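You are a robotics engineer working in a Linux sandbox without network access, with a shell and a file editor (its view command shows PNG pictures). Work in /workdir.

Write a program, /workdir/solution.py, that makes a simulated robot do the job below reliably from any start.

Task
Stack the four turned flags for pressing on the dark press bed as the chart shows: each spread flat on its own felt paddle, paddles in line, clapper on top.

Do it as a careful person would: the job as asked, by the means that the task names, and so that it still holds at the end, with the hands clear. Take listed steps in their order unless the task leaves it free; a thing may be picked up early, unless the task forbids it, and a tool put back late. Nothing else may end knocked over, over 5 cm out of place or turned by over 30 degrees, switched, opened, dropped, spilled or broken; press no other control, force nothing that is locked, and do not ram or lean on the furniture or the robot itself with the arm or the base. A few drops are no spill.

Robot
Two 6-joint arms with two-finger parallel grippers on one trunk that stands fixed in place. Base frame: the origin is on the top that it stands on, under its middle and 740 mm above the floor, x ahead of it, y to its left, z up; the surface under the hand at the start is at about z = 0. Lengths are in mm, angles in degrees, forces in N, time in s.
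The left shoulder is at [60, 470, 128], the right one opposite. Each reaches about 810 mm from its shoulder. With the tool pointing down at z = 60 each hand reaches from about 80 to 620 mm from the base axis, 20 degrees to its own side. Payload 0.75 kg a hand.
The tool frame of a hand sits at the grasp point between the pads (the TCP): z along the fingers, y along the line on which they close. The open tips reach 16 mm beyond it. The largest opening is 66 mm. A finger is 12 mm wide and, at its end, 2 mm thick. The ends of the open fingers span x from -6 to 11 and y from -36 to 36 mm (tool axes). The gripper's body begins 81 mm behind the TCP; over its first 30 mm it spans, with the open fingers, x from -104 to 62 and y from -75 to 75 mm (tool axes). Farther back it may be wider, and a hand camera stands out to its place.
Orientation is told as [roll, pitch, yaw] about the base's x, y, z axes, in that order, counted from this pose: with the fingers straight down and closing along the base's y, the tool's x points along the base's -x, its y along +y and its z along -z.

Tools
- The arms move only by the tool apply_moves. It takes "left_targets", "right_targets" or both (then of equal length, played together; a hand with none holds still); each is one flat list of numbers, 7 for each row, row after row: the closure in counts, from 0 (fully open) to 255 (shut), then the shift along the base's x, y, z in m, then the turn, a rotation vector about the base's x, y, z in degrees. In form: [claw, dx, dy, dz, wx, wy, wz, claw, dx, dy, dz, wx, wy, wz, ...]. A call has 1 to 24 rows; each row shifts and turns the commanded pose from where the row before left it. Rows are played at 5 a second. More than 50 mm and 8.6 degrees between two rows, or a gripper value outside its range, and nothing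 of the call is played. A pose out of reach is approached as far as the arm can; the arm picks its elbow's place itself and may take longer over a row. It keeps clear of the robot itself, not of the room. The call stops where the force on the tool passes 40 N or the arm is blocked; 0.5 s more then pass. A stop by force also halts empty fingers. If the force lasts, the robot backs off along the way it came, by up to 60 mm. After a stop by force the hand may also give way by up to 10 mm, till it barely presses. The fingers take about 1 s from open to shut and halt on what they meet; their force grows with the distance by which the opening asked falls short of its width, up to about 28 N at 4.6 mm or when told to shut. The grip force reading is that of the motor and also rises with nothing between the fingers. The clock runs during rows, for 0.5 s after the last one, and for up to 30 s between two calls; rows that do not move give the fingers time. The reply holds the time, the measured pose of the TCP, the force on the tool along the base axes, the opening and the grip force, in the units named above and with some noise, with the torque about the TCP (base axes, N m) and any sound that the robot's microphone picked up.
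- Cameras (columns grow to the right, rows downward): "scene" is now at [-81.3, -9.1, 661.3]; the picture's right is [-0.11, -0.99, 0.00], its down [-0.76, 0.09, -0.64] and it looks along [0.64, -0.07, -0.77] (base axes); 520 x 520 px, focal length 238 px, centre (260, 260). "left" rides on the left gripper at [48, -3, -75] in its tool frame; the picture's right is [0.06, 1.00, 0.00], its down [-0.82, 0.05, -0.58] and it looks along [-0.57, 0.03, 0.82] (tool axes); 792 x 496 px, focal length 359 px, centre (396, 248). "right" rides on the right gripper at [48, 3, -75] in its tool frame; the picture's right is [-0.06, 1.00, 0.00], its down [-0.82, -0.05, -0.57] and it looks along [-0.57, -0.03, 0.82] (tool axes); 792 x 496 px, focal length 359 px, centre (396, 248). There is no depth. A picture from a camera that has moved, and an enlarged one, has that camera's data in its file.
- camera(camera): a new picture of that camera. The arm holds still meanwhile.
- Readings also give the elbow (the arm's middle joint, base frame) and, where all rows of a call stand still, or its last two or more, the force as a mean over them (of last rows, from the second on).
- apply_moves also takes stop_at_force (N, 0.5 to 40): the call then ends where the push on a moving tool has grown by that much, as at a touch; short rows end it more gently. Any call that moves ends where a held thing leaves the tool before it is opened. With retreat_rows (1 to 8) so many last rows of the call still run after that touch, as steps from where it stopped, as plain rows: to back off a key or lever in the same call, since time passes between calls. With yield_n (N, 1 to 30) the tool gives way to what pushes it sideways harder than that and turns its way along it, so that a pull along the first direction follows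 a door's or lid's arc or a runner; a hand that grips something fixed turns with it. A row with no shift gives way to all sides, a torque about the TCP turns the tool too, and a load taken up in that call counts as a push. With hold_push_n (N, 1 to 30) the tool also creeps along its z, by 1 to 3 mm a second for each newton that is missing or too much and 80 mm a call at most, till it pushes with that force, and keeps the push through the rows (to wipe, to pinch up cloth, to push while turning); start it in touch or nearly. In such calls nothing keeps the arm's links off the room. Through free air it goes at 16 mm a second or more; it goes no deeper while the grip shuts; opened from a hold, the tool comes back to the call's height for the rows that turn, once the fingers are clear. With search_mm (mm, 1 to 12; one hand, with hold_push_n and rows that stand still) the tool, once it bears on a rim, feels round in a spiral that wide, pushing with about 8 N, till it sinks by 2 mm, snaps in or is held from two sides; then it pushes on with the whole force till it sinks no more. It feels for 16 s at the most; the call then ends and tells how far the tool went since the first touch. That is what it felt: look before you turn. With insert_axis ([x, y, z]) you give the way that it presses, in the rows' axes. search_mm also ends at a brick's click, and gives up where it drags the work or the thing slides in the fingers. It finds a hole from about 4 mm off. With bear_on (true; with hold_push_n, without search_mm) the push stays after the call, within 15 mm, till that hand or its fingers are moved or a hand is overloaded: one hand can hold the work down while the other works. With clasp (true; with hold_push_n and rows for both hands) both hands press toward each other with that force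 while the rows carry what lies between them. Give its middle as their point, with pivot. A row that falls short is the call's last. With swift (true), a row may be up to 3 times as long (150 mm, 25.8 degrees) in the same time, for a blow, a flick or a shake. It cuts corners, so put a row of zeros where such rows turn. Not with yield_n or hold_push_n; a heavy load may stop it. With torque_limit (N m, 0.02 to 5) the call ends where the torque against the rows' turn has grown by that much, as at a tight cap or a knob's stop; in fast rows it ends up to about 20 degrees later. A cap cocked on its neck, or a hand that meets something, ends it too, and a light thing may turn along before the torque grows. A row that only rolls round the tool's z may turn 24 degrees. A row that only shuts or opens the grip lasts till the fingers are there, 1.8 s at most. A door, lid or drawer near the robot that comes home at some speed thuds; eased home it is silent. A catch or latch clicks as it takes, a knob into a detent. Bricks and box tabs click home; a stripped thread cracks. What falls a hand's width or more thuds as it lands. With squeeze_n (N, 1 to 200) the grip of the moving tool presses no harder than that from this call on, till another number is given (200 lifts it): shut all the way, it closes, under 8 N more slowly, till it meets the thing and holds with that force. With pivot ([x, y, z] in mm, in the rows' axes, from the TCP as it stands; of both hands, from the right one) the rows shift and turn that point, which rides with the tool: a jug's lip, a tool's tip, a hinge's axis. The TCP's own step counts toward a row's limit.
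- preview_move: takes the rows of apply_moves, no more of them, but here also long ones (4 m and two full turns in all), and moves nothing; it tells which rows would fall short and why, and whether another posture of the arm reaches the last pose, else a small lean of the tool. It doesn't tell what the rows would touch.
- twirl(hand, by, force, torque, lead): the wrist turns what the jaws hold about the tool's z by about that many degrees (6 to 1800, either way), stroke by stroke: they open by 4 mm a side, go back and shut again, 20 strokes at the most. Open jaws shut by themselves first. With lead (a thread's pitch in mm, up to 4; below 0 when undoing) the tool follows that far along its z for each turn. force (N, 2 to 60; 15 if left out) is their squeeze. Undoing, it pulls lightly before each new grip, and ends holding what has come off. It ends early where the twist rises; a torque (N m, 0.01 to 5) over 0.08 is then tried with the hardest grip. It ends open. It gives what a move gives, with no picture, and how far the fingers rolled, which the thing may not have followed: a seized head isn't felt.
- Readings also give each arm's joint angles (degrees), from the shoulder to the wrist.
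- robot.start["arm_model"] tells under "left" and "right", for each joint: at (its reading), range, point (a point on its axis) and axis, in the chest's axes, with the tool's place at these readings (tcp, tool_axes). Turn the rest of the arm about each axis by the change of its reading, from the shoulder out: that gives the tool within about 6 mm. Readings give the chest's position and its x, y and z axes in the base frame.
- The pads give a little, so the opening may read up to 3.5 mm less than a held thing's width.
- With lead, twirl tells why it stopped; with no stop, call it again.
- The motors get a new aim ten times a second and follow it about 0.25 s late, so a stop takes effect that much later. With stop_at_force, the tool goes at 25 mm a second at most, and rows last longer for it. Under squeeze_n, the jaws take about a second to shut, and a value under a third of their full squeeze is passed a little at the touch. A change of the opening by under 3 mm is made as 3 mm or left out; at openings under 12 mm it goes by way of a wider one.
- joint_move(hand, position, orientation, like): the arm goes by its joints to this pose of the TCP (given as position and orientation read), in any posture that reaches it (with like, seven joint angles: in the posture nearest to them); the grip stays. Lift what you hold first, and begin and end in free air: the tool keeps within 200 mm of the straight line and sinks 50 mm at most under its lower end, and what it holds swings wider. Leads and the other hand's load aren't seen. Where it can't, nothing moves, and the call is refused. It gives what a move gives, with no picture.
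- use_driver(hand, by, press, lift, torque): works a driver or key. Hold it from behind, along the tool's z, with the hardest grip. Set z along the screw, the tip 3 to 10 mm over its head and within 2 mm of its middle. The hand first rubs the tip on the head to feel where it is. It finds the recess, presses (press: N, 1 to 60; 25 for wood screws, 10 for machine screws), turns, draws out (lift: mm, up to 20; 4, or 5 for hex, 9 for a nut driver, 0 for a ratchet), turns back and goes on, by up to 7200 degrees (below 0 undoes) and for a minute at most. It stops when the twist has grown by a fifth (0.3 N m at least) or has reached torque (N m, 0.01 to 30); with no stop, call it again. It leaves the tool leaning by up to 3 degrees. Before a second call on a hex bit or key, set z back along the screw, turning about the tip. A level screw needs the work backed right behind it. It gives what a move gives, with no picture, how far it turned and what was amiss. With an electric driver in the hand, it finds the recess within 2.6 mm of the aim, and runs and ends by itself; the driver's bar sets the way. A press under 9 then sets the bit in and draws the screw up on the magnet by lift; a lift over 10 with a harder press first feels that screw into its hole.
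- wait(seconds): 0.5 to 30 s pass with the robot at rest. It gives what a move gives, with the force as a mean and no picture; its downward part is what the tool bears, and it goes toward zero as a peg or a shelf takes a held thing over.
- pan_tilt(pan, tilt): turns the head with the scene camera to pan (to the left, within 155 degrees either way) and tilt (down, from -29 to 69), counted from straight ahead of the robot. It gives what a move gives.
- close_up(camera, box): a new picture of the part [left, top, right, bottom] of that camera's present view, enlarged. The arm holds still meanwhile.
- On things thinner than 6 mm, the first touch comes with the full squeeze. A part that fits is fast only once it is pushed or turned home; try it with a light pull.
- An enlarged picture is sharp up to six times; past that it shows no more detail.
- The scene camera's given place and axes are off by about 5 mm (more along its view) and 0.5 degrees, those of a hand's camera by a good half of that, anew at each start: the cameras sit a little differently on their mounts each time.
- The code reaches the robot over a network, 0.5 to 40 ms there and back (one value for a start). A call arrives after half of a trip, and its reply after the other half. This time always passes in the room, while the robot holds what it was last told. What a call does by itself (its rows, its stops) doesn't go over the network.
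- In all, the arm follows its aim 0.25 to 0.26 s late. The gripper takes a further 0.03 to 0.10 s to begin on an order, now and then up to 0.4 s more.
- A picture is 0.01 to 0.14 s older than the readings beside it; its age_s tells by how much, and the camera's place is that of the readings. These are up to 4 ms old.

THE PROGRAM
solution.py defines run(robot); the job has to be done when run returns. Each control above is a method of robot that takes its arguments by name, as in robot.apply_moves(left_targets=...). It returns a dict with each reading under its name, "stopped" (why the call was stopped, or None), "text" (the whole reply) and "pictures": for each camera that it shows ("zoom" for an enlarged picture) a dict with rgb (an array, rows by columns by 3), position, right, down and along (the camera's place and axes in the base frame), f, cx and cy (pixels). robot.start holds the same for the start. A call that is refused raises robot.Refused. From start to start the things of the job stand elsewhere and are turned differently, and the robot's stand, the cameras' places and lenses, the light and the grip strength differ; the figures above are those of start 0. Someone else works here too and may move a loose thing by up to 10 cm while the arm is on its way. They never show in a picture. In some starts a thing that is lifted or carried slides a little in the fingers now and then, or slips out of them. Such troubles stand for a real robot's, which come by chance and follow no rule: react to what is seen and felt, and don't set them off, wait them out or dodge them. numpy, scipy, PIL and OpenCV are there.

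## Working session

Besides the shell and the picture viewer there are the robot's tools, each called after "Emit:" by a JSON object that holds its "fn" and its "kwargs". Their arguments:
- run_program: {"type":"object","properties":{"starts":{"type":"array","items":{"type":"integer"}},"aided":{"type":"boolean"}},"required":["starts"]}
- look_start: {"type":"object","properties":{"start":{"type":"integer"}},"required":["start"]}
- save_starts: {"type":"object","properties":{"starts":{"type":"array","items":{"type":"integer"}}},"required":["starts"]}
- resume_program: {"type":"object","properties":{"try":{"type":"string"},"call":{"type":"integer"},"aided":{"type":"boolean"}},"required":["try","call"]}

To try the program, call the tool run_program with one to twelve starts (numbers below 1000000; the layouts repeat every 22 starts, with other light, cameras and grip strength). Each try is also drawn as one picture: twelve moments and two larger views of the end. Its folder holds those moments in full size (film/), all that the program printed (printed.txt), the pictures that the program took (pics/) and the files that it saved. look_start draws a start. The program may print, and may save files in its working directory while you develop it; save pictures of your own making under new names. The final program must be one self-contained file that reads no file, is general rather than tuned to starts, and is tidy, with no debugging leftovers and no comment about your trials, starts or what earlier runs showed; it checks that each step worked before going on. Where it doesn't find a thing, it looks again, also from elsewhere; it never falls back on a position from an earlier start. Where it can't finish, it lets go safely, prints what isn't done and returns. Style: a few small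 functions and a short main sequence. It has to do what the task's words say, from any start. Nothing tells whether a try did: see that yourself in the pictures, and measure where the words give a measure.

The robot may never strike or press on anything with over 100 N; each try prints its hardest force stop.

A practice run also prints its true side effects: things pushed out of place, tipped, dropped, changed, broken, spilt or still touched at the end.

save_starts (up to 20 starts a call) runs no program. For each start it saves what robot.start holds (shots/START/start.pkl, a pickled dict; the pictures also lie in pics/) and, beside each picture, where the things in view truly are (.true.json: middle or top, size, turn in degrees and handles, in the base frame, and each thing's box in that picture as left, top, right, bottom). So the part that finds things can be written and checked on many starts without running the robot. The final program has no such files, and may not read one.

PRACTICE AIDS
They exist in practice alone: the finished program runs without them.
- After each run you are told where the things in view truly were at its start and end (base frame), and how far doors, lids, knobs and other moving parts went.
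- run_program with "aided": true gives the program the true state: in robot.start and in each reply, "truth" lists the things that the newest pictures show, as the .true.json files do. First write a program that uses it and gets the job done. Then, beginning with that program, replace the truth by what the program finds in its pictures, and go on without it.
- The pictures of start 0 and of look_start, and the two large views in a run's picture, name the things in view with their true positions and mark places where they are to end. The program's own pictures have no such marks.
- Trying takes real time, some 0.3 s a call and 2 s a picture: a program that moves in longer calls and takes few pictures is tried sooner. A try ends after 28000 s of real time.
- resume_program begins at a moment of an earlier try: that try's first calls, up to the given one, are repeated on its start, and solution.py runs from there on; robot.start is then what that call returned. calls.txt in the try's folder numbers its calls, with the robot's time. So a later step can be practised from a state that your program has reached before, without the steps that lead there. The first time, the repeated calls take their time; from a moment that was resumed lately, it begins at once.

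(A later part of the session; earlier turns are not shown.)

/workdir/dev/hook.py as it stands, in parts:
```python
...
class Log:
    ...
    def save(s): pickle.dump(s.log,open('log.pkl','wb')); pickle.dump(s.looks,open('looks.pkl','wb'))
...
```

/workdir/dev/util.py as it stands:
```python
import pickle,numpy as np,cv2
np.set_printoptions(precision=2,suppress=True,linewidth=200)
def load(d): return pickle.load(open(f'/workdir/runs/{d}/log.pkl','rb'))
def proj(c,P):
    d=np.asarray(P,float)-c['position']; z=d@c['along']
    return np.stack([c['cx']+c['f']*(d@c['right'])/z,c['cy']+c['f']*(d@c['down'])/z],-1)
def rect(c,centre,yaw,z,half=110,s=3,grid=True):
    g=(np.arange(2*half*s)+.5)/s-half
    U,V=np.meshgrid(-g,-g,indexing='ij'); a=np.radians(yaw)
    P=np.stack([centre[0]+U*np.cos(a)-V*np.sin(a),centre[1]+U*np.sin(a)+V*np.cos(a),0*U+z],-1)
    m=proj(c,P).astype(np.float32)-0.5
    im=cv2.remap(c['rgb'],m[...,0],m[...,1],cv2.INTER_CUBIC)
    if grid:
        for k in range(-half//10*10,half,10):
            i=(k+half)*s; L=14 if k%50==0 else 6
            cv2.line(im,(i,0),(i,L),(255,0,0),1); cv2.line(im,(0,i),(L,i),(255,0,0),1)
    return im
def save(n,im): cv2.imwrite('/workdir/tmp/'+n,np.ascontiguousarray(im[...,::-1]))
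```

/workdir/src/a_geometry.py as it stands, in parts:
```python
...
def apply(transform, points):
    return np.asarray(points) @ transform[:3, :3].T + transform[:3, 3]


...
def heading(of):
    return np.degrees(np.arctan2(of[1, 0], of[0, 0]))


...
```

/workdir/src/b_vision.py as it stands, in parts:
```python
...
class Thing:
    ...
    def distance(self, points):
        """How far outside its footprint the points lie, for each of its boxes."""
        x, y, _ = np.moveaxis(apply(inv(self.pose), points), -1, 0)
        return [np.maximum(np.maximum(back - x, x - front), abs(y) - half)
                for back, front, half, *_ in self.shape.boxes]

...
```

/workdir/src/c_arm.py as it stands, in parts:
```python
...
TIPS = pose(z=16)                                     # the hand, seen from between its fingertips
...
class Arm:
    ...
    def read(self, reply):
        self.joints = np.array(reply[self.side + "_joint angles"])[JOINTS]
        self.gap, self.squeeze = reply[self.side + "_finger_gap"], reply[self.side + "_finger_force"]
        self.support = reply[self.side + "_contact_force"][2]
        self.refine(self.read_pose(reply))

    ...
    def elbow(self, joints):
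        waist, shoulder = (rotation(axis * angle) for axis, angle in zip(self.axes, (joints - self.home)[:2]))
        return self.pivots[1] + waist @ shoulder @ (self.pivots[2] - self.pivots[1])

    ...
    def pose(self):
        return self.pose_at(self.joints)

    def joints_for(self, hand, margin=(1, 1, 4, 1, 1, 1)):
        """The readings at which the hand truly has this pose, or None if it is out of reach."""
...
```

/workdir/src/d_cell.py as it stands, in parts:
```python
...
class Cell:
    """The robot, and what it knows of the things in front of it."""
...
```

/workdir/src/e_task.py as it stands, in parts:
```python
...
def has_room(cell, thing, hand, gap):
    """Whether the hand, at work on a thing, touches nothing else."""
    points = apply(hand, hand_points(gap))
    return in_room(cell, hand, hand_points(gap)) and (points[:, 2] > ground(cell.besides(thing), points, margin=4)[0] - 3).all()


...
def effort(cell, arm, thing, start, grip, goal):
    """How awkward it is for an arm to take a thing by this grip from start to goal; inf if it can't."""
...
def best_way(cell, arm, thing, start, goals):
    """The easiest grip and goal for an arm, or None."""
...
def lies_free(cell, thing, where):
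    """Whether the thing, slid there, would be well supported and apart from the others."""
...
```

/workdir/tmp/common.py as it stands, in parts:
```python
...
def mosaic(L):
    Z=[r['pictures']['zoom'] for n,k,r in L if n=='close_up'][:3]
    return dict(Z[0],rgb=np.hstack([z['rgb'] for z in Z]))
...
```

Emit:
{"fn": "run_program", "kwargs": {"starts": [3,7,25,29], "aided": true}}

```text
start 3: the program ran to its end; ended at 92 s after 70 calls; force stops 0; side effects: none; picture: runs/033_start3/film.png
truly, at the start (base frame, mm): felt paddle middle [286.0, -41.0, 19.0], turned -91.0 degrees; felt paddle middle [287.0, 89.0, 19.0], turned -91.0 degrees; felt paddle middle [228.0, 219.0, 19.0], turned 83.0 degrees; felt paddle middle [247.0, 400.0, 19.0], turned 5.0 degrees; turned deer flag middle [394.0, -505.0, 1.0], its own corners [[420.0, -543.0, 1.0], [420.0, -467.0, 1.0], [320.0, -505.0, 1.0], [320.0, -505.0, 1.0]], 100% lying open; turned holly flag middle [267.0, -396.0, 1.0], its own corners [[291.0, -435.0, 1.0], [294.0, -360.0, 1.0], [194.0, -393.0, 0.0], [194.0, -393.0, 0.0]], 100% lying open; turned star flag middle [395.0, -394.0, 1.0], its own corners [[422.0, -432.0, 1.0], [421.0, -356.0, 1.0], [322.0, -394.0, 0.0], [322.0, -394.0, 0.0]], 100% lying open; turned forest flag middle [259.0, -521.0, 1.0], its own corners [[272.0, -564.0, 1.0], [296.0, -493.0, 1.0], [189.0, -499.0, 0.0], [189.0, -499.0, 0.0]], 100% lying open; wooden clapper middle [451.0, 117.0, 40.0], turned 83.0 degrees; dark press bed middle [315.0, -247.0, 24.0], turned 14.0 degrees; blue project board middle [347.0, 53.0, 6.0], turned -91.0 degrees; pressing chart middle [625.0, 50.0, 133.0], turned -90.0 degrees
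truly, at the end (base frame, mm): felt paddle middle [286.0, -41.0, 19.0], turned -91.0 degrees; felt paddle middle [287.0, 89.0, 19.0], turned -91.0 degrees; felt paddle middle [228.0, 219.0, 19.0], turned 83.0 degrees; felt paddle middle [247.0, 400.0, 19.0], turned 5.0 degrees; turned deer flag middle [394.0, -506.0, 2.0], its own corners [[418.0, -543.0, 2.0], [419.0, -468.0, 1.0], [324.0, -507.0, 1.0], [324.0, -507.0, 1.0]], 100% lying open; turned holly flag middle [270.0, -396.0, 2.0], its own corners [[291.0, -435.0, 1.0], [297.0, -360.0, 1.0], [200.0, -394.0, 0.0], [200.0, -394.0, 0.0]], 100% lying open; turned star flag middle [395.0, -394.0, 1.0], its own corners [[422.0, -432.0, 1.0], [421.0, -356.0, 1.0], [322.0, -394.0, 0.0], [322.0, -394.0, 0.0]], 100% lying open; turned forest flag middle [261.0, -520.0, 3.0], its own corners [[269.0, -561.0, 5.0], [297.0, -495.0, 1.0], [197.0, -502.0, 0.0], [197.0, -502.0, 0.0]], 100% lying open; wooden clapper middle [451.0, 117.0, 40.0], turned 83.0 degrees; dark press bed middle [315.0, -247.0, 24.0], turned 14.0 degrees; green t-shirt middle [207.0, -820.0, 2.0], its own corners (two of the hem, then the upper outer ends) [[-25.0, -653.0, 2.0], [-25.0, -986.0, 2.0], [321.0, -1072.0, 3.0], [321.0, -567.0, 3.0]], the middle of its top edge [409.0, -820.0, 2.0], 100% lying open

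start 7: the program ran to its end; ended at 123 s after 92 calls; force stops 0; side effects: none; picture: runs/033_start7/film.png
truly, at the start (base frame, mm): felt paddle middle [232.0, -32.0, 19.0], turned 89.0 degrees; felt paddle middle [277.0, 102.0, 19.0], turned -89.0 degrees; felt paddle middle [206.0, 231.0, 19.0], turned 95.0 degrees; felt paddle middle [266.0, 418.0, 19.0], turned 96.0 degrees; turned deer flag middle [394.0, -505.0, 1.0], its own corners [[420.0, -543.0, 1.0], [420.0, -467.0, 1.0], [320.0, -505.0, 1.0], [320.0, -505.0, 1.0]], 100% lying open; turned holly flag middle [267.0, -396.0, 1.0], its own corners [[291.0, -435.0, 1.0], [294.0, -360.0, 1.0], [194.0, -393.0, 0.0], [194.0, -393.0, 0.0]], 100% lying open; turned star flag middle [395.0, -394.0, 1.0], its own corners [[422.0, -432.0, 1.0], [421.0, -356.0, 1.0], [322.0, -394.0, 0.0], [322.0, -394.0, 0.0]], 100% lying open; turned forest flag middle [259.0, -521.0, 1.0], its own corners [[272.0, -564.0, 1.0], [296.0, -493.0, 1.0], [189.0, -499.0, 0.0], [189.0, -499.0, 0.0]], 100% lying open; wooden clapper middle [440.0, 118.0, 40.0], turned 22.0 degrees; dark press bed middle [378.0, -262.0, 24.0], turned -162.0 degrees
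truly, at the end (base frame, mm): felt paddle middle [232.0, -32.0, 19.0], turned 89.0 degrees; felt paddle middle [277.0, 102.0, 19.0], turned -89.0 degrees; felt paddle middle [206.0, 231.0, 19.0], turned 95.0 degrees; felt paddle middle [266.0, 418.0, 19.0], turned 96.0 degrees; turned deer flag middle [399.0, -507.0, 3.0], its own corners [[421.0, -543.0, 1.0], [421.0, -469.0, 1.0], [332.0, -508.0, 1.0], [332.0, -508.0, 1.0]], 100% lying open; turned holly flag middle [267.0, -397.0, 4.0], its own corners [[289.0, -433.0, 5.0], [287.0, -361.0, 5.0], [199.0, -391.0, 1.0], [199.0, -391.0, 1.0]], 100% lying open; turned star flag middle [395.0, -394.0, 5.0], its own corners [[425.0, -421.0, 10.0], [420.0, -361.0, 1.0], [326.0, -402.0, 0.0], [326.0, -402.0, 0.0]], 99% lying open; turned forest flag middle [257.0, -523.0, 3.0], its own corners [[275.0, -562.0, 1.0], [286.0, -492.0, 10.0], [191.0, -509.0, 1.0], [191.0, -509.0, 1.0]], 100% lying open; wooden clapper middle [440.0, 118.0, 40.0], turned 22.0 degrees; dark press bed middle [378.0, -262.0, 24.0], turned -162.0 degrees; green t-shirt middle [207.0, -820.0, 2.0], its own corners (two of the hem, then the upper outer ends) [[-25.0, -653.0, 2.0], [-25.0, -986.0, 2.0], [321.0, -1072.0, 3.0], [321.0, -567.0, 3.0]], the middle of its top edge [409.0, -820.0, 2.0], 100% lying open

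start 25: the program ran to its end; ended at 121 s after 89 calls; force stops 0; side effects: none; picture: runs/033_start25/film.png
truly, at the start (base frame, mm): felt paddle middle [286.0, -42.0, 19.0], turned -91.0 degrees; felt paddle middle [287.0, 88.0, 19.0], turned -91.0 degrees; felt paddle middle [228.0, 219.0, 19.0], turned 83.0 degrees; felt paddle middle [247.0, 400.0, 19.0], turned 5.0 degrees; turned deer flag middle [394.0, -505.0, 1.0], its own corners [[420.0, -543.0, 1.0], [420.0, -467.0, 1.0], [320.0, -505.0, 1.0], [320.0, -505.0, 1.0]], 100% lying open; turned holly flag middle [267.0, -396.0, 1.0], its own corners [[291.0, -435.0, 1.0], [294.0, -360.0, 1.0], [193.0, -393.0, 0.0], [193.0, -393.0, 0.0]], 100% lying open; turned star flag middle [395.0, -394.0, 1.0], its own corners [[422.0, -432.0, 1.0], [420.0, -356.0, 1.0], [322.0, -394.0, 0.0], [322.0, -394.0, 0.0]], 100% lying open; turned forest flag middle [259.0, -521.0, 1.0], its own corners [[272.0, -565.0, 1.0], [295.0, -493.0, 1.0], [189.0, -500.0, 0.0], [189.0, -500.0, 0.0]], 100% lying open; wooden clapper middle [451.0, 116.0, 40.0], turned 83.0 degrees; dark press bed middle [315.0, -247.0, 24.0], turned 14.0 degrees; blue project board middle [347.0, 53.0, 6.0], turned -91.0 degrees; pressing chart middle [625.0, 50.0, 133.0], turned -90.0 degrees
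truly, at the end (base frame, mm): felt paddle middle [286.0, -42.0, 19.0], turned -91.0 degrees; felt paddle middle [287.0, 88.0, 19.0], turned -91.0 degrees; felt paddle middle [228.0, 219.0, 19.0], turned 83.0 degrees; felt paddle middle [247.0, 400.0, 19.0], turned 5.0 degrees; turned deer flag middle [391.0, -506.0, 2.0], its own corners [[417.0, -543.0, 2.0], [412.0, -468.0, 1.0], [322.0, -506.0, 0.0], [322.0, -506.0, 0.0]], 100% lying open; turned holly flag middle [271.0, -397.0, 3.0], its own corners [[294.0, -433.0, 3.0], [296.0, -360.0, 1.0], [203.0, -398.0, 0.0], [203.0, -398.0, 0.0]], 100% lying open; turned star flag middle [396.0, -396.0, 2.0], its own corners [[422.0, -432.0, 1.0], [422.0, -360.0, 1.0], [326.0, -397.0, 1.0], [326.0, -397.0, 1.0]], 100% lying open; turned forest flag middle [259.0, -525.0, 5.0], its own corners [[282.0, -555.0, 13.0], [280.0, -490.0, 7.0], [197.0, -548.0, 0.0], [197.0, -548.0, 0.0]], 93% lying open; wooden clapper middle [451.0, 116.0, 40.0], turned 83.0 degrees; dark press bed middle [315.0, -247.0, 24.0], turned 14.0 degrees; green t-shirt middle [206.0, -820.0, 2.0], its own corners (two of the hem, then the upper outer ends) [[-25.0, -653.0, 2.0], [-25.0, -986.0, 2.0], [321.0, -1072.0, 3.0], [321.0, -568.0, 3.0]], the middle of its top edge [409.0, -820.0, 2.0], 100% lying open

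start 29: the program ran to its end; ended at 122 s after 87 calls; force stops 0; side effects: none; picture: runs/033_start29/film.png
truly, at the start (base frame, mm): felt paddle middle [232.0, -32.0, 19.0], turned 89.0 degrees; felt paddle middle [277.0, 101.0, 19.0], turned -89.0 degrees; felt paddle middle [206.0, 231.0, 19.0], turned 95.0 degrees; felt paddle middle [267.0, 418.0, 19.0], turned 96.0 degrees; turned deer flag middle [394.0, -505.0, 1.0], its own corners [[420.0, -543.0, 1.0], [420.0, -467.0, 1.0], [320.0, -505.0, 1.0], [320.0, -505.0, 1.0]], 100% lying open; turned holly flag middle [267.0, -396.0, 1.0], its own corners [[291.0, -435.0, 1.0], [294.0, -360.0, 1.0], [193.0, -393.0, 0.0], [193.0, -393.0, 0.0]], 100% lying open; turned star flag middle [395.0, -394.0, 1.0], its own corners [[422.0, -432.0, 1.0], [420.0, -356.0, 1.0], [322.0, -394.0, 0.0], [322.0, -394.0, 0.0]], 100% lying open; turned forest flag middle [259.0, -521.0, 1.0], its own corners [[272.0, -565.0, 1.0], [295.0, -493.0, 1.0], [189.0, -500.0, 0.0], [189.0, -500.0, 0.0]], 100% lying open; wooden clapper middle [440.0, 118.0, 40.0], turned 22.0 degrees; dark press bed middle [378.0, -262.0, 24.0], turned -162.0 degrees
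truly, at the end (base frame, mm): felt paddle middle [232.0, -32.0, 19.0], turned 89.0 degrees; felt paddle middle [277.0, 101.0, 19.0], turned -89.0 degrees; felt paddle middle [206.0, 231.0, 19.0], turned 95.0 degrees; felt paddle middle [267.0, 418.0, 19.0], turned 96.0 degrees; turned deer flag middle [398.0, -505.0, 3.0], its own corners [[422.0, -541.0, 2.0], [420.0, -467.0, 1.0], [331.0, -511.0, 1.0], [331.0, -511.0, 1.0]], 100% lying open; turned holly flag middle [268.0, -397.0, 2.0], its own corners [[289.0, -436.0, 1.0], [295.0, -361.0, 1.0], [197.0, -394.0, 0.0], [197.0, -394.0, 0.0]], 100% lying open; turned star flag middle [392.0, -399.0, 2.0], its own corners [[422.0, -433.0, 1.0], [417.0, -363.0, 1.0], [320.0, -403.0, 0.0], [320.0, -403.0, 0.0]], 100% lying open; turned forest flag middle [261.0, -521.0, 2.0], its own corners [[272.0, -563.0, 1.0], [296.0, -494.0, 2.0], [194.0, -502.0, 1.0], [194.0, -502.0, 1.0]], 100% lying open; wooden clapper middle [440.0, 118.0, 40.0], turned 22.0 degrees; dark press bed middle [378.0, -262.0, 24.0], turned -162.0 degrees; green t-shirt middle [206.0, -820.0, 2.0], its own corners (two of the hem, then the upper outer ends) [[-25.0, -653.0, 2.0], [-25.0, -986.0, 2.0], [321.0, -1072.0, 3.0], [321.0, -568.0, 3.0]], the middle of its top edge [409.0, -820.0, 2.0], 100% lying open
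```

```bash
cd /workdir && for d in runs/033*; do grep -h RES $d/dev.txt | cut -d' ' -f4- | sed "s/^/${d##*start} /" ; done | sort -k2,2n | cut -c1-170
```

```text
25 5 de T3 [(2.3, 14.7), (2.3, 14.7), (2.3, 14.9)] | z[2 1 0] ay 0 len 93 w 75 base 28 top 9 1.0
29 5 de T3 [(7.3, 9.8), (3.2, 5.3), (3.2, 4.7)] | z[2 1 1] ay 4 len 90 w 74 base 34 top 13 1.0
3 5 de T3 [(7.7, 6.9), (7.5, 6.2), (7.5, 5.9)] | z[2 1 1] ay 1 len 95 w 75 base 32 top 10 1.0
7 5 de T3 [(6.8, 11.9), (3.1, 7.6), (3.1, 7.2)] | z[1 1 1] ay 2 len 89 w 74 base 34 top 13 1.0
25 7 fo T3 [(6.2, 7.6), (2.0, 7.9), (2.0, 7.7)] | z[13  7  0] ay 35 len 88 w 65 base 29 top 17 0.93
29 7 fo T3 [(6.8, 11.4), (6.5, 10.6), (6.5, 10.9)] | z[1 2 1] ay 1 len 94 w 73 base 33 top 10 1.0
3 7 fo T3 [(2.3, 8.2), (2.3, 8.2), (2.3, 8.4)] | z[5 1 0] ay 1 len 90 w 72 base 32 top 15 1.0
7 7 fo T3 [(6.5, 11.0), (2.7, 7.6), (2.7, 7.6)] | z[ 1 10  1] ay 6 len 91 w 71 base 29 top 15 1.0
25 9 ho T3 [(3.1, 9.4), (2.7, 8.1), (2.7, 8.1)] | z[3 1 0] ay 3 len 92 w 73 base 36 top 12 1.0
29 9 ho T3 [(7.0, 12.0), (6.8, 11.6), (6.8, 11.7)] | z[1 1 0] ay -0 len 95 w 75 base 33 top 9 1.0
3 9 ho T3 [(6.2, 17.0), (6.0, 16.2), (6.0, 16.7)] | z[1 1 0] ay 1 len 94 w 75 base 34 top 9 1.0
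7 9 ho T3 [(2.2, 10.9), (2.2, 10.5), (2.2, 10.3)] | z[5 5 1] ay -1 len 89 w 72 base 28 top 16 1.0
25 13 st T3 [(2.3, 14.6), (2.3, 13.9), (2.3, 14.3)] | z[1 1 1] ay -0 len 96 w 72 base 34 top 9 1.0
29 13 st T3 [(2.4, 12.3), (2.4, 12.6), (2.4, 12.3)] | z[1 1 0] ay 112 len 100 w 70 base -7 top 9 1.0
7 13 st T3 [(2.5, 14.4), (2.5, 14.3), (2.5, 14.6)] | z[10  1  0] ay 116 len 97 w 60 base -14 top 21 0.99
```

```bash
cd /workdir && grep -E "survey|look.*star" runs/032_start7/dev.txt | cut -c1-420 | head -5; echo; grep -E "survey|xx|slide|shift" runs/032_start0/dev.txt | cut -c1-420 | head -12; echo;  grep -E "survey|xx|slide" runs/032_start18/dev.txt | cut -c1-420 | head -8; cat tmp/common.py; cat tmp/v4.py
```

```text
7 t4 survey stack 0 boa(342 68 0|1 t0.0) bed(383 -262 12|18 t0.0) pad(301 102 12|1 t0.0) pad(220 -32 12|179 t0.0) pad(256 418 12|-174 t0.0) pad(194 231 12|-175 t0.0) cla(446 119 12|112 t0.0) dee(391 -504 -0|-0 t0.0) hol(265 -395 -0|-3 t0.0) sta(403 -387 -0|-110 t0.0) for(258 -518 -0|-18 t0.0)
170 t220   look r [ 0.5  0.7 -1.6 -0.1 -0.1  0.1] 164/204 star 37/53 (401 -387 -0|-110 t0.0) err[13 7 0|-110] T 1.0
172 t221   look r [-0.2 -0.2  0.2 -0.1 -0.  -0.1] 107/145 star 34/49 (401 -387 -0|-110 t0.0) err[13 7 0|-110] T 1.0
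187 t241   look r [ 0.9  0.9 -0.7  0.2  0.   0. ] 208/268 star 34/49 (399 -388 144|-110 t0.2) err[14 9 14|-103] T 0.67
189 t247   look r [ 1.5 -3.   1.2 -0.1  0.9 -0.1] 284/339 star 34/49 (381 -261 144|18 t0.3) err[-8 3 14|-107] T 0.64

6 t2 survey stack 0 boa(329 50 0|-1 t0.0) bed(313 -321 9|22 t1.9) pad(291 216 12|-1 t0.0) pad(287 -45 12|-1 t0.0) pad(289 86 12|-1 t0.0) pad(276 363 12|-1 t0.0) cla(421 -46 12|98 t0.0) dee(378 -503 -0|0 t0.0) hol(253 -394 0|-3 t0.0) for(244 -517 -0|-18 t0.0)
116 t132   xx add_layer no hand can get at the holly
121 t138 survey stack 3 boa(329 50 0|-1 t0.0) bed(311 -321 11|22 t2.6) pad(321 -319 34|24 t2.5) dee(334 -314 44|26 t2.6) pad(320 -322 48|23 t3.6) pad(291 217 12|-1 t0.0) pad(276 364 12|-1 t0.0) cla(422 -46 12|99 t0.0) hol(253 -393 0|-3 t0.0) for(244 -516 -0|-18 t0.1)
121 t138   xx add_layer no hand can get at the holly
124 t138 survey stack 3 boa(329 50 0|-1 t0.0) bed(311 -321 11|22 t2.6) pad(321 -319 34|24 t2.5) dee(334 -314 44|26 t2.6) pad(320 -322 48|23 t3.6) pad(291 217 12|-1 t0.0) pad(276 364 12|-1 t0.0) cla(422 -46 12|99 t0.0) hol(252 -393 0|-3 t0.0) for(244 -516 -0|-18 t0.1)
124 t138   xx add_layer no hand can get at the holly
127 t138 survey stack 3 boa(329 50 0|-1 t0.0) bed(311 -321 11|22 t2.6) pad(321 -319 34|24 t2.5) dee(334 -314 44|26 t2.6) pad(320 -322 48|23 t3.6) pad(291 217 12|-1 t0.0) pad(276 364 12|-1 t0.0) cla(422 -46 12|99 t0.0) hol(252 -393 0|-3 t0.0) for(244 -516 -0|-18 t0.1)
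127 t138   xx add_layer no hand can get at the holly
130 t138 survey stack 3 boa(329 50 0|-1 t0.0) bed(311 -321 11|22 t2.6) pad(321 -319 34|24 t2.5) dee(334 -314 44|26 t2.6) pad(320 -322 48|23 t3.6) pad(291 217 12|-1 t0.0) pad(276 364 12|-1 t0.0) cla(422 -46 12|99 t0.0) hol(252 -393 0|-3 t0.0) for(244 -516 -0|-18 t0.1)
130 t138   xx add_layer no hand can get at the holly
133 t138 survey stack 3 boa(329 50 0|-1 t0.0) bed(311 -321 11|22 t2.6) pad(321 -319 34|24 t2.5) dee(334 -314 44|26 t2.6) pad(320 -322 48|23 t3.6) pad(291 217 12|-1 t0.0) pad(276 364 12|-1 t0.0) cla(422 -46 12|99 t0.0) hol(252 -393 0|-3 t0.0) for(244 -516 -0|-18 t0.1)

7 t4 survey stack 0 boa(340 29 -0|1 t0.0) bed(331 -322 12|-14 t0.0) pad(296 194 12|1 t0.0) pad(293 324 12|1 t0.0) pad(302 -67 12|1 t0.0) pad(227 83 12|-1 t0.0) cla(451 2 17|91 t12.4) dee(396 -516 -0|-0 t0.0) hol(260 -401 0|135 t0.0) for(262 -530 -0|-18 t0.0)
79 t103 slide right holly (259 -401 0|135 t0.0) grip (-43 1 16|120 t0.0) to (345 -487 0|135 t0.0)
188 t242   xx add_layer no hand can get at the star
193 t255 survey stack 5 boa(340 29 -0|1 t0.0) bed(334 -319 12|-14 t0.0) pad(342 -324 36|-15 t0.0) dee(364 -326 47|-12 t0.0) pad(342 -330 49|-14 t0.0) hol(366 -327 60|-17 t0.0) pad(342 -323 62|-14 t0.0) pad(293 323 12|2 t0.0) cla(449 0 12|91 t0.0) for(264 -532 -0|-18 t0.0)
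195 t265   xx add_layer no hand can get at the star
200 t278 survey stack 0 boa(340 29 -0|1 t0.0) bed(335 -321 12|-13 t0.0) pad(291 324 12|2 t0.0) pad(363 -340 36|-13 t6.4) cla(447 2 12|91 t0.0) for(262 -529 -0|-18 t0.1)
200 t278   xx add_layer no hand can get at the paddle
203 t278 survey stack 0 boa(340 29 -0|1 t0.0) bed(331 -322 12|-13 t0.0) pad(292 323 12|2 t0.0) pad(362 -341 37|-13 t6.3) cla(450 2 16|91 t11.6) for(262 -530 -0|-18 t0.1)
import sys,time,glob; sys.path.insert(0,'/workdir/dev')
from util import load,save
for f in ('a_geometry','b_vision','c_arm'): exec(open(f'/workdir/src/{f}.py').read())
np.set_printoptions(precision=1,suppress=True,linewidth=200)
def truth(L,upto=None):
    T={}
    for n,k,r in L[:upto]:
        for t in r.get('truth',[]):
            c=np.array(t['centre'],float); nm=t['name']
            if 'paddle' in nm: T[nm,round(c[1]/10)]=Thing('paddle',pose(c[0],c[1],c[2]-7,t['yaw']+90)@pose(18))
            elif 'bed' in nm: T[nm]=Thing('bed',pose(c[0],c[1],c[2]-12,t['yaw']))
            elif 'board' in nm: T[nm]=Thing('board',pose(c[0],c[1],0,t['yaw']+90))
            elif 'clapper' in nm: T[nm]=Thing('clapper',pose(c[0],c[1],c[2]-28,t['yaw']+90))
            elif 'flag' in nm:
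                C=np.array(t['own_corners'][:3]); m=C.mean(0); d=m-C[2]; T[nm]=Thing(nm.split()[1],pose(m[0],m[1],0,np.degrees(np.arctan2(d[1],d[0]))))
    return list(T.values())
def mosaic(L):
    Z=[r['pictures']['zoom'] for n,k,r in L if n=='close_up'][:3]
    return dict(Z[0],rgb=np.hstack([z['rgb'] for z in Z]))
def draw(view,rgb,things):
    im=rgb.copy()
    for t in things:
        for u,v in view.project(outline(view,t,things)[:,:3]): cv2.circle(im,(int(u*8),int(v*8)),9,(255,0,255) if t.confirmed else (255,0,0),-1,cv2.LINE_AA,3)
    return im
SYM=dict(bed=90,clapper=180,board=180)
def cmp(t,T):
    o=min([o for o in T if o.kind==t.kind],key=lambda o:norm(o.place-t.place)); return np.r_[t.place-o.place,wrapped(heading(t.pose)-heading(o.pose),SYM.get(t.kind,360)),tilt(t.pose)]
RUNS=['012_start0']+['013_start%d'%i for i in (1,4,9,12,14,16,19)]
exec(open('/workdir/src/d_cell.py').read()); exec(open('/workdir/src/e_task.py').read())
class Fake:
    def __init__(s,L): s.L=L; s.start=L[0][2]; s.z=[r for n,k,r in L if n=='close_up']
    def pan_tilt(s,**k): pass
    def camera(s,camera): return [r for n,k,r in s.L if n=='camera'][0] if camera=='scene' else s.pic
    def close_up(s,**k): return s.z.pop(0)
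Cell.park=lambda s,a:None
exec(open('/workdir/tmp/common.py').read()); exec(open('/workdir/src/d_cell.py').read())
import pickle
for run in ('024_start2','024_start3','024_start5','021_start9'):
    L=load(run); K=pickle.load(open(f'/workdir/runs/{run}/looks.pkl','rb')); out=[]
    for k in K:
        if k['target'] is None: continue
        kind,p,m,s=k['things'][k['target']]
        if kind in PRINTS and 40<p[2,3]<90 and k['gap']>60:
            v=View(list(L[k['call']][2]['pictures'].values())[0],k['carrier'],k['mount'])
            for f in moving_parts(k['gap']): v.mask(apply(k['carrier'],f))
            T=[Thing(a,b) for a,b,_,_ in k['things']]; t=T[k['target']]; t.shape=CREASED[kind]; t.pose=max([x for x in T if x.kind=='paddle'],key=lambda x:x.place[2]).pose@pose(16.7,z=10.7); p0=t.pose; q=fit(v,T,{t:FLAT})[2][t]
            t.pose=q; out.append('%s%d %d/%d%s%s'%(kind[:2],k['call'],t.matched,t.shown,between(np.eye(4),inv(p0)@q)[[0,1,5]].round(),'' if has_print(v,t,T) else ' NOPRINT'))
    print(run,out)
```

```bash
cd /workdir && python3 - <<'E'
exec(open('/workdir/tmp/common.py').read())
ims=[]
for r in ('032_start0','032_start18','032_start2'):
    L=load(r); m=mosaic(L)['rgb']; print(m.shape); ims.append(cv2.resize(m,(1400,int(1400*m.shape[0]/m.shape[1])),interpolation=cv2.INTER_AREA)[40:400])
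save('a.png',np.vstack(ims))
E
```

```text
(520, 1560, 3)
(520, 1560, 3)
(520, 1560, 3)
```

View /workdir/tmp/a.png

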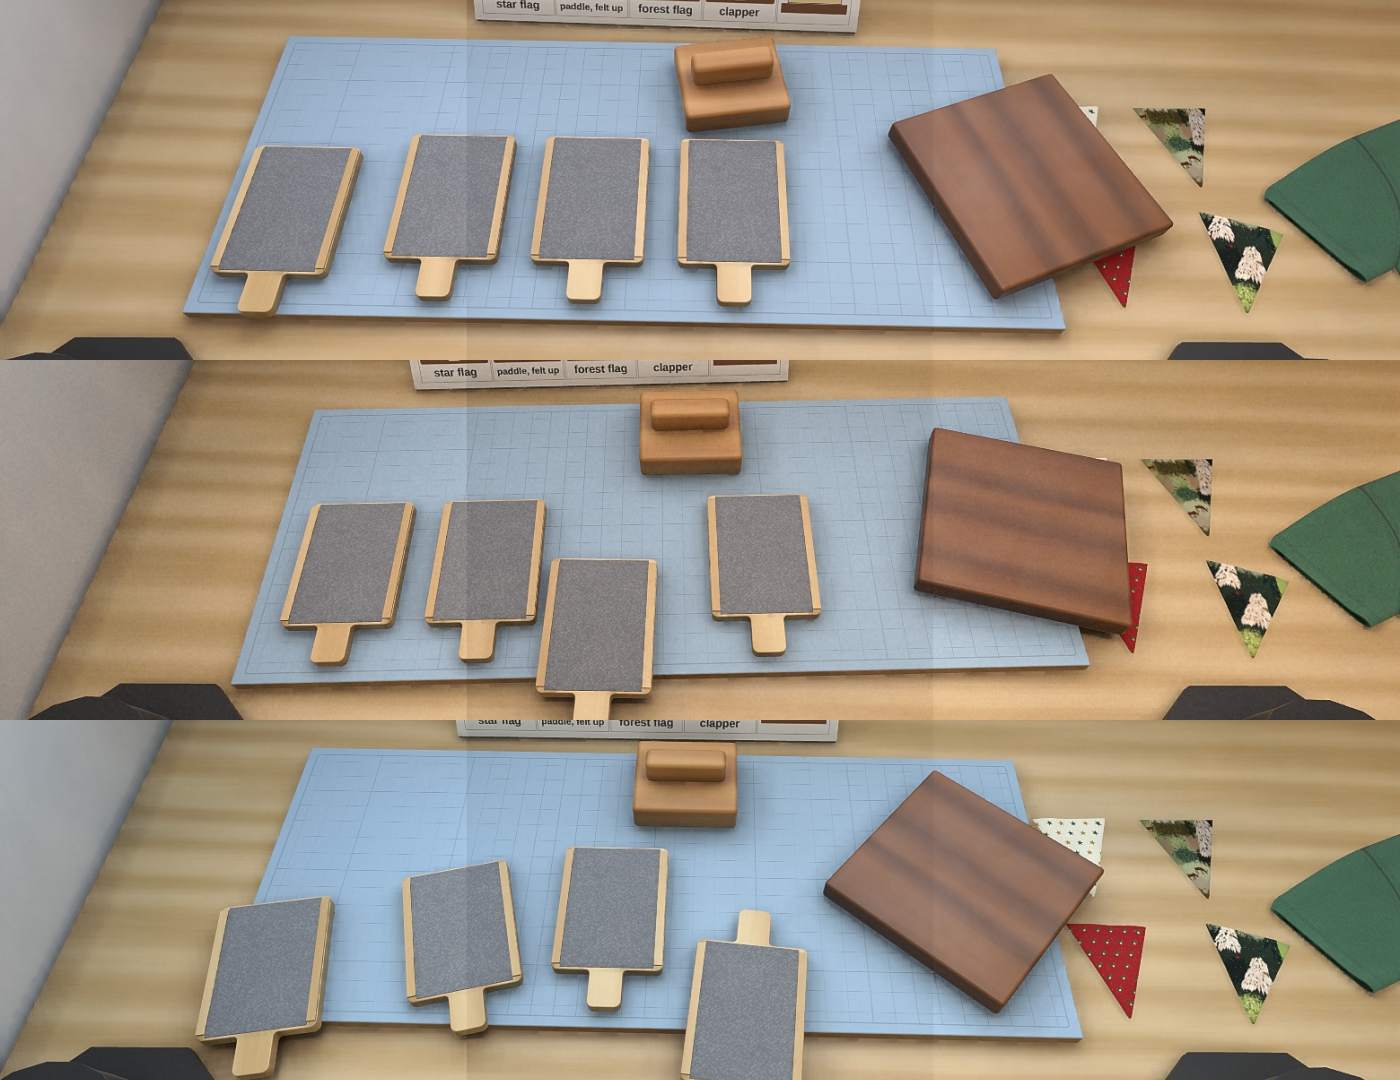

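```bash
cd /workdir && cat tmp/plan3.py; grep -E "survey|xx" runs/032_start2/dev.txt | cut -c1-330 | head -3; cat > tmp/p4.py <<'E'
exec(open('/workdir/tmp/common.py').read()); exec(open('/workdir/src/d_cell.py').read()); exec(open('/workdir/src/e_task.py').read())
import pickle
class R: pass
run='032_start2'; L=load(run); K=pickle.load(open(f'/workdir/runs/{run}/looks.pkl','rb')); r=R(); r.start=L[0][2]
c=Cell(r); T=[Thing(a,b) for a,b,_,_ in K[-1]['things']]; c.board,c.bed=T[:2]; c.stack=T[2:8]; c.loose=T[8:]
p=[t for t in c.loose if t.kind=='paddle'][0]; print(p.place,heading(p.pose),c.board.place,heading(c.board.pose),c.board.distance(p.place))
for d in (20,40,60,80,100):
    out=[]
    for a in range(0,360,30):
        g=pose(*apply(pose(yaw=a),(d,0,0)))@p.pose
        out.append('%d:%s%s'%(a,'F' if lies_free(c,p,g) else '-','W' if best_way(c,c.left,p,g,[g]) else '-'))
    print(d,*out)
g=pose(40,-30)@p.pose
print([effort(c,c.left,p,p.pose,pose(0,0,13.7,t)@TIPS,g) for t in range(0,360,30)])
E
python3 tmp/p4.py
```

```text
exec(open('/workdir/tmp/plan2.py').read().split("if __name__")[0]); exec(open('/workdir/src/d_cell.py').read()); exec(open('/workdir/src/e_task.py').read())
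for n in map(int,sys.argv[1:]):
    cell=shot_cell(n); print(n,end=': ')
    for kind in LAYERS:
        K=[t for t in cell.loose if t.kind==kind]
        if not K: print('no',kind,end='; '); continue
        t=min(K,key=lambda t:norm(t.place-cell.bed.place)); t0=time.time(); s=''
        for i in range(4):
            goals=seats(cell,kind); plan=plan_move(cell,t,goals)
            if not plan:
                try: a,g,goal=plan_slide(cell,t)
                except Trouble as e: s+=str(e); t.pose=goals[0]; break
                s+='SLIDE-%s-%s%s'%(kind,a.side[0],(goal-t.pose)[:2,3].round()); t.pose=goal; continue
            a,g,goal=plan
            if kind not in PRINTS: s+='%s%s%.0f'%(a.side[0],'' if g[0,0]>0 else '*',tilt(g))+('>' if goal[2,3]<20 else '')
            t.pose=goal
            if misfit(cell,t).max()<1: break
        cell.loose.remove(t); cell.stack.append(t); print(s,'%.0fs'%(time.time()-t0) if time.time()-t0>4 else '',end='')
    print(flush=True)
8 t7 survey stack 0 boa(337 38 0|-1 t0.0) bed(321 -259 12|-42 t0.0) pad(298 74 12|-1 t0.0) pad(189 -48 12|173 t0.0) pad(274 214 12|13 t0.0) pad(236 381 12|8 t0.0) cla(443 5 12|89 t0.0) dee(381 -503 0|-0 t0.0) hol(255 -393 -0|-3 t0.0) sta(384 -392 -0|-0 t0.0) for(247 -516 -0|-18 t0.0)
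177 t220   xx add_layer no hand can get at the paddle
182 t254 survey stack 6 boa(337 38 0|-1 t0.0) bed(320 -258 12|-42 t0.0) pad(333 -264 36|-42 t0.0) dee(345 -277 47|-42 t0.0) pad(331 -266 49|-41 t0.0) hol(348 -279 60|-43 t0.0) pad(330 -263 62|-41 t0.0) sta(347 -277 73|-39 t0.0) pad(234 381 12|9 t0.0) cla(443 6 12|89 t0.0) for(246 -516 -0|-18 t0.1)Traceback (most recent call last):
  File "/workdir/tmp/p4.py", line 6, in <module>
    p=[t for t in c.loose if t.kind=='paddle'][0]; print(p.place,heading(p.pose),c.board.place,heading(c.board.pose),c.board.distance(p.place))
      ~~~~~~~~~~~~~~~~~~~~~~~~~~~~~~~~~~~~~~~~^^^
IndexError: list index out of range
```

```bash
cd /workdir && sed -i 's/c.stack=T\[2:8\]; c.loose=T\[8:\]/c.stack=[t for t in T[2:] if t.place[2]>30]; c.loose=[t for t in T[2:] if t.place[2]<=30]/' tmp/p4.py && python3 tmp/p4.py; sed -n 1,30p tmp/plan2.py
```

```text
[235.8 380.7  12. ] 8.181113119476338 [337.1  38.2   0. ] -1.3995351255179973 [np.float64(-40.03815392476844)]
20 0:FW 30:FW 60:-W 90:-- 120:-- 150:F- 180:F- 210:F- 240:F- 270:FW 300:FW 330:FW
40 0:FW 30:-W 60:-W 90:-- 120:-- 150:-- 180:-- 210:-- 240:F- 270:FW 300:FW 330:FW
60 0:FW 30:-W 60:-W 90:-- 120:-- 150:-- 180:-- 210:-- 240:-W 270:FW 300:FW 330:FW
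80 0:FW 30:-W 60:-W 90:-- 120:-- 150:-- 180:-- 210:-- 240:-W 270:FW 300:FW 330:FW
100 0:FW 30:-W 60:-W 90:-- 120:-- 150:-- 180:-- 210:-- 240:-W 270:FW 300:FW 330:FW
[inf, inf, inf, inf, inf, inf, inf, inf, inf, inf, inf, inf]
exec(open('/workdir/tmp/common.py').read())
import pickle,json
def shot_cell(n):
    st=pickle.load(open(f'/workdir/shots/{n}/start.pkl','rb'))
    class R: start=st
    cell=Cell(R); T=[]
    for f in glob.glob(f'/workdir/shots/{n}/**/*.true.json',recursive=True):
        j=json.load(open(f)); T.append(('',0,dict(truth=j if isinstance(j,list) else j.get('things'))))
    T=truth(T); B=[t for t in T if t.kind=='board']
    cell.board=B[0] if B else Thing('board',pose(347,61,0)); cell.bed=[t for t in T if t.kind=='bed'][0]
    cell.bed.pose=cell.bed.pose@pose(yaw=wrapped(heading(cell.bed.pose),90)-heading(cell.bed.pose))
    cell.loose=[t for t in T if t.kind not in('bed','board')]
    return cell
if __name__=='__main__':
  for n in map(int,sys.argv[1:]):
    cell=shot_cell(n); print(n,'bed',cell.bed.place[:2],'%.0f'%heading(cell.bed.pose),end=': ')
    for kind in LAYERS:
        K=[t for t in cell.loose if t.kind==kind]
        if not K: print('no',kind,end='; '); continue
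        t=min(K,key=lambda t:norm(t.place-cell.bed.place)); t0=time.time(); s=''
        if kind in PRINTS: s=min(effort(cell,cell.right,t,t.pose,g,seat(cell,kind)) for g in PINCHES); s=kind+' INF' if s==np.inf else ''; t.pose=seat(cell,kind)
        else:
            for i in range(3):
                goals=[seat(cell,kind,u) for u in ((0,180) if kind=='clapper' else (0,))]
                try: a,g,goal=plan_move(cell,t,goals)
                except Trouble as e: s+=str(e); t.pose=goals[0]; break
                s+='%s%s%.0f'%(a.side[0],'' if g[0,0]>0 else '*',tilt(g))+('>(%.0f,%.0f|%.0f)'%(*goal[:2,3],heading(goal)) if goal[2,3]<20 else ''); t.pose=goal
                if seated(cell,t): break
        cell.loose.remove(t); cell.stack.append(t); print(s,'%.0fs'%(time.time()-t0) if time.time()-t0>3 else '',end='')
    print(flush=True)
```

```bash
cd /workdir && cat >> tmp/p4.py <<'E'
a=c.left; print(a.limits.T)
for x in (0,30,-30):
  for lean in (0,15,-15):
    h=p.pose@pose(x,0,13.7,0,lean)@TIPS; j=a.joints_for(h,0); print(x,lean,j,a.elbow(j) if j is not None else '',has_room(c,p,h,54),effort(c,a,p,p.pose,pose(x,0,13.7,0,lean)@TIPS,g))
E
python3 tmp/p4.py | tail -11
```

```text
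[[-175. -104.    2. -175. -105. -175.]
 [ 175.   70.  178.  175.  126.  175.]]
0 0 [ 27.  -17.7 147.1  -0.   50.6  35.1] [ 29.3 485.6 431.9] True inf
0 15 [ 19.4  -7.4 138.9   7.8  62.   23.1] [ 79.4 463.1 433.1] True 16.034074173710927
0 -15 [ 38.9 -25.8 155.1 -16.6  41.6  58.6] [ -0.1 518.5 423.9] True inf
30 0 [ 22.5 -12.7 142.6  -0.   50.2  30.6] [ 52.9 472.9 433.7] True 1.0
30 15 [ 16.5  -2.7 133.6   6.9  63.   20.7] [103.4 457.1 430.5] True 16.034074173710927
30 -15 [ 31.8 -20.7 151.4 -15.4  38.8  51.1] [ 17.  496.6 429.6] True inf
-30 0 [ 32.7 -22.8 151.2   0.   51.7  40.8] [  8.1 503.2 427.6] True inf
-30 15 [ 23.1 -12.1 143.9   8.8  61.5  26.1] [ 55.5 471.9 433.8] True 16.034074173710927
-30 -15 [ 48.2 -30.7 158.1 -17.5  45.5  67.9] [ -7.9 545.8 416.4] True inf
```

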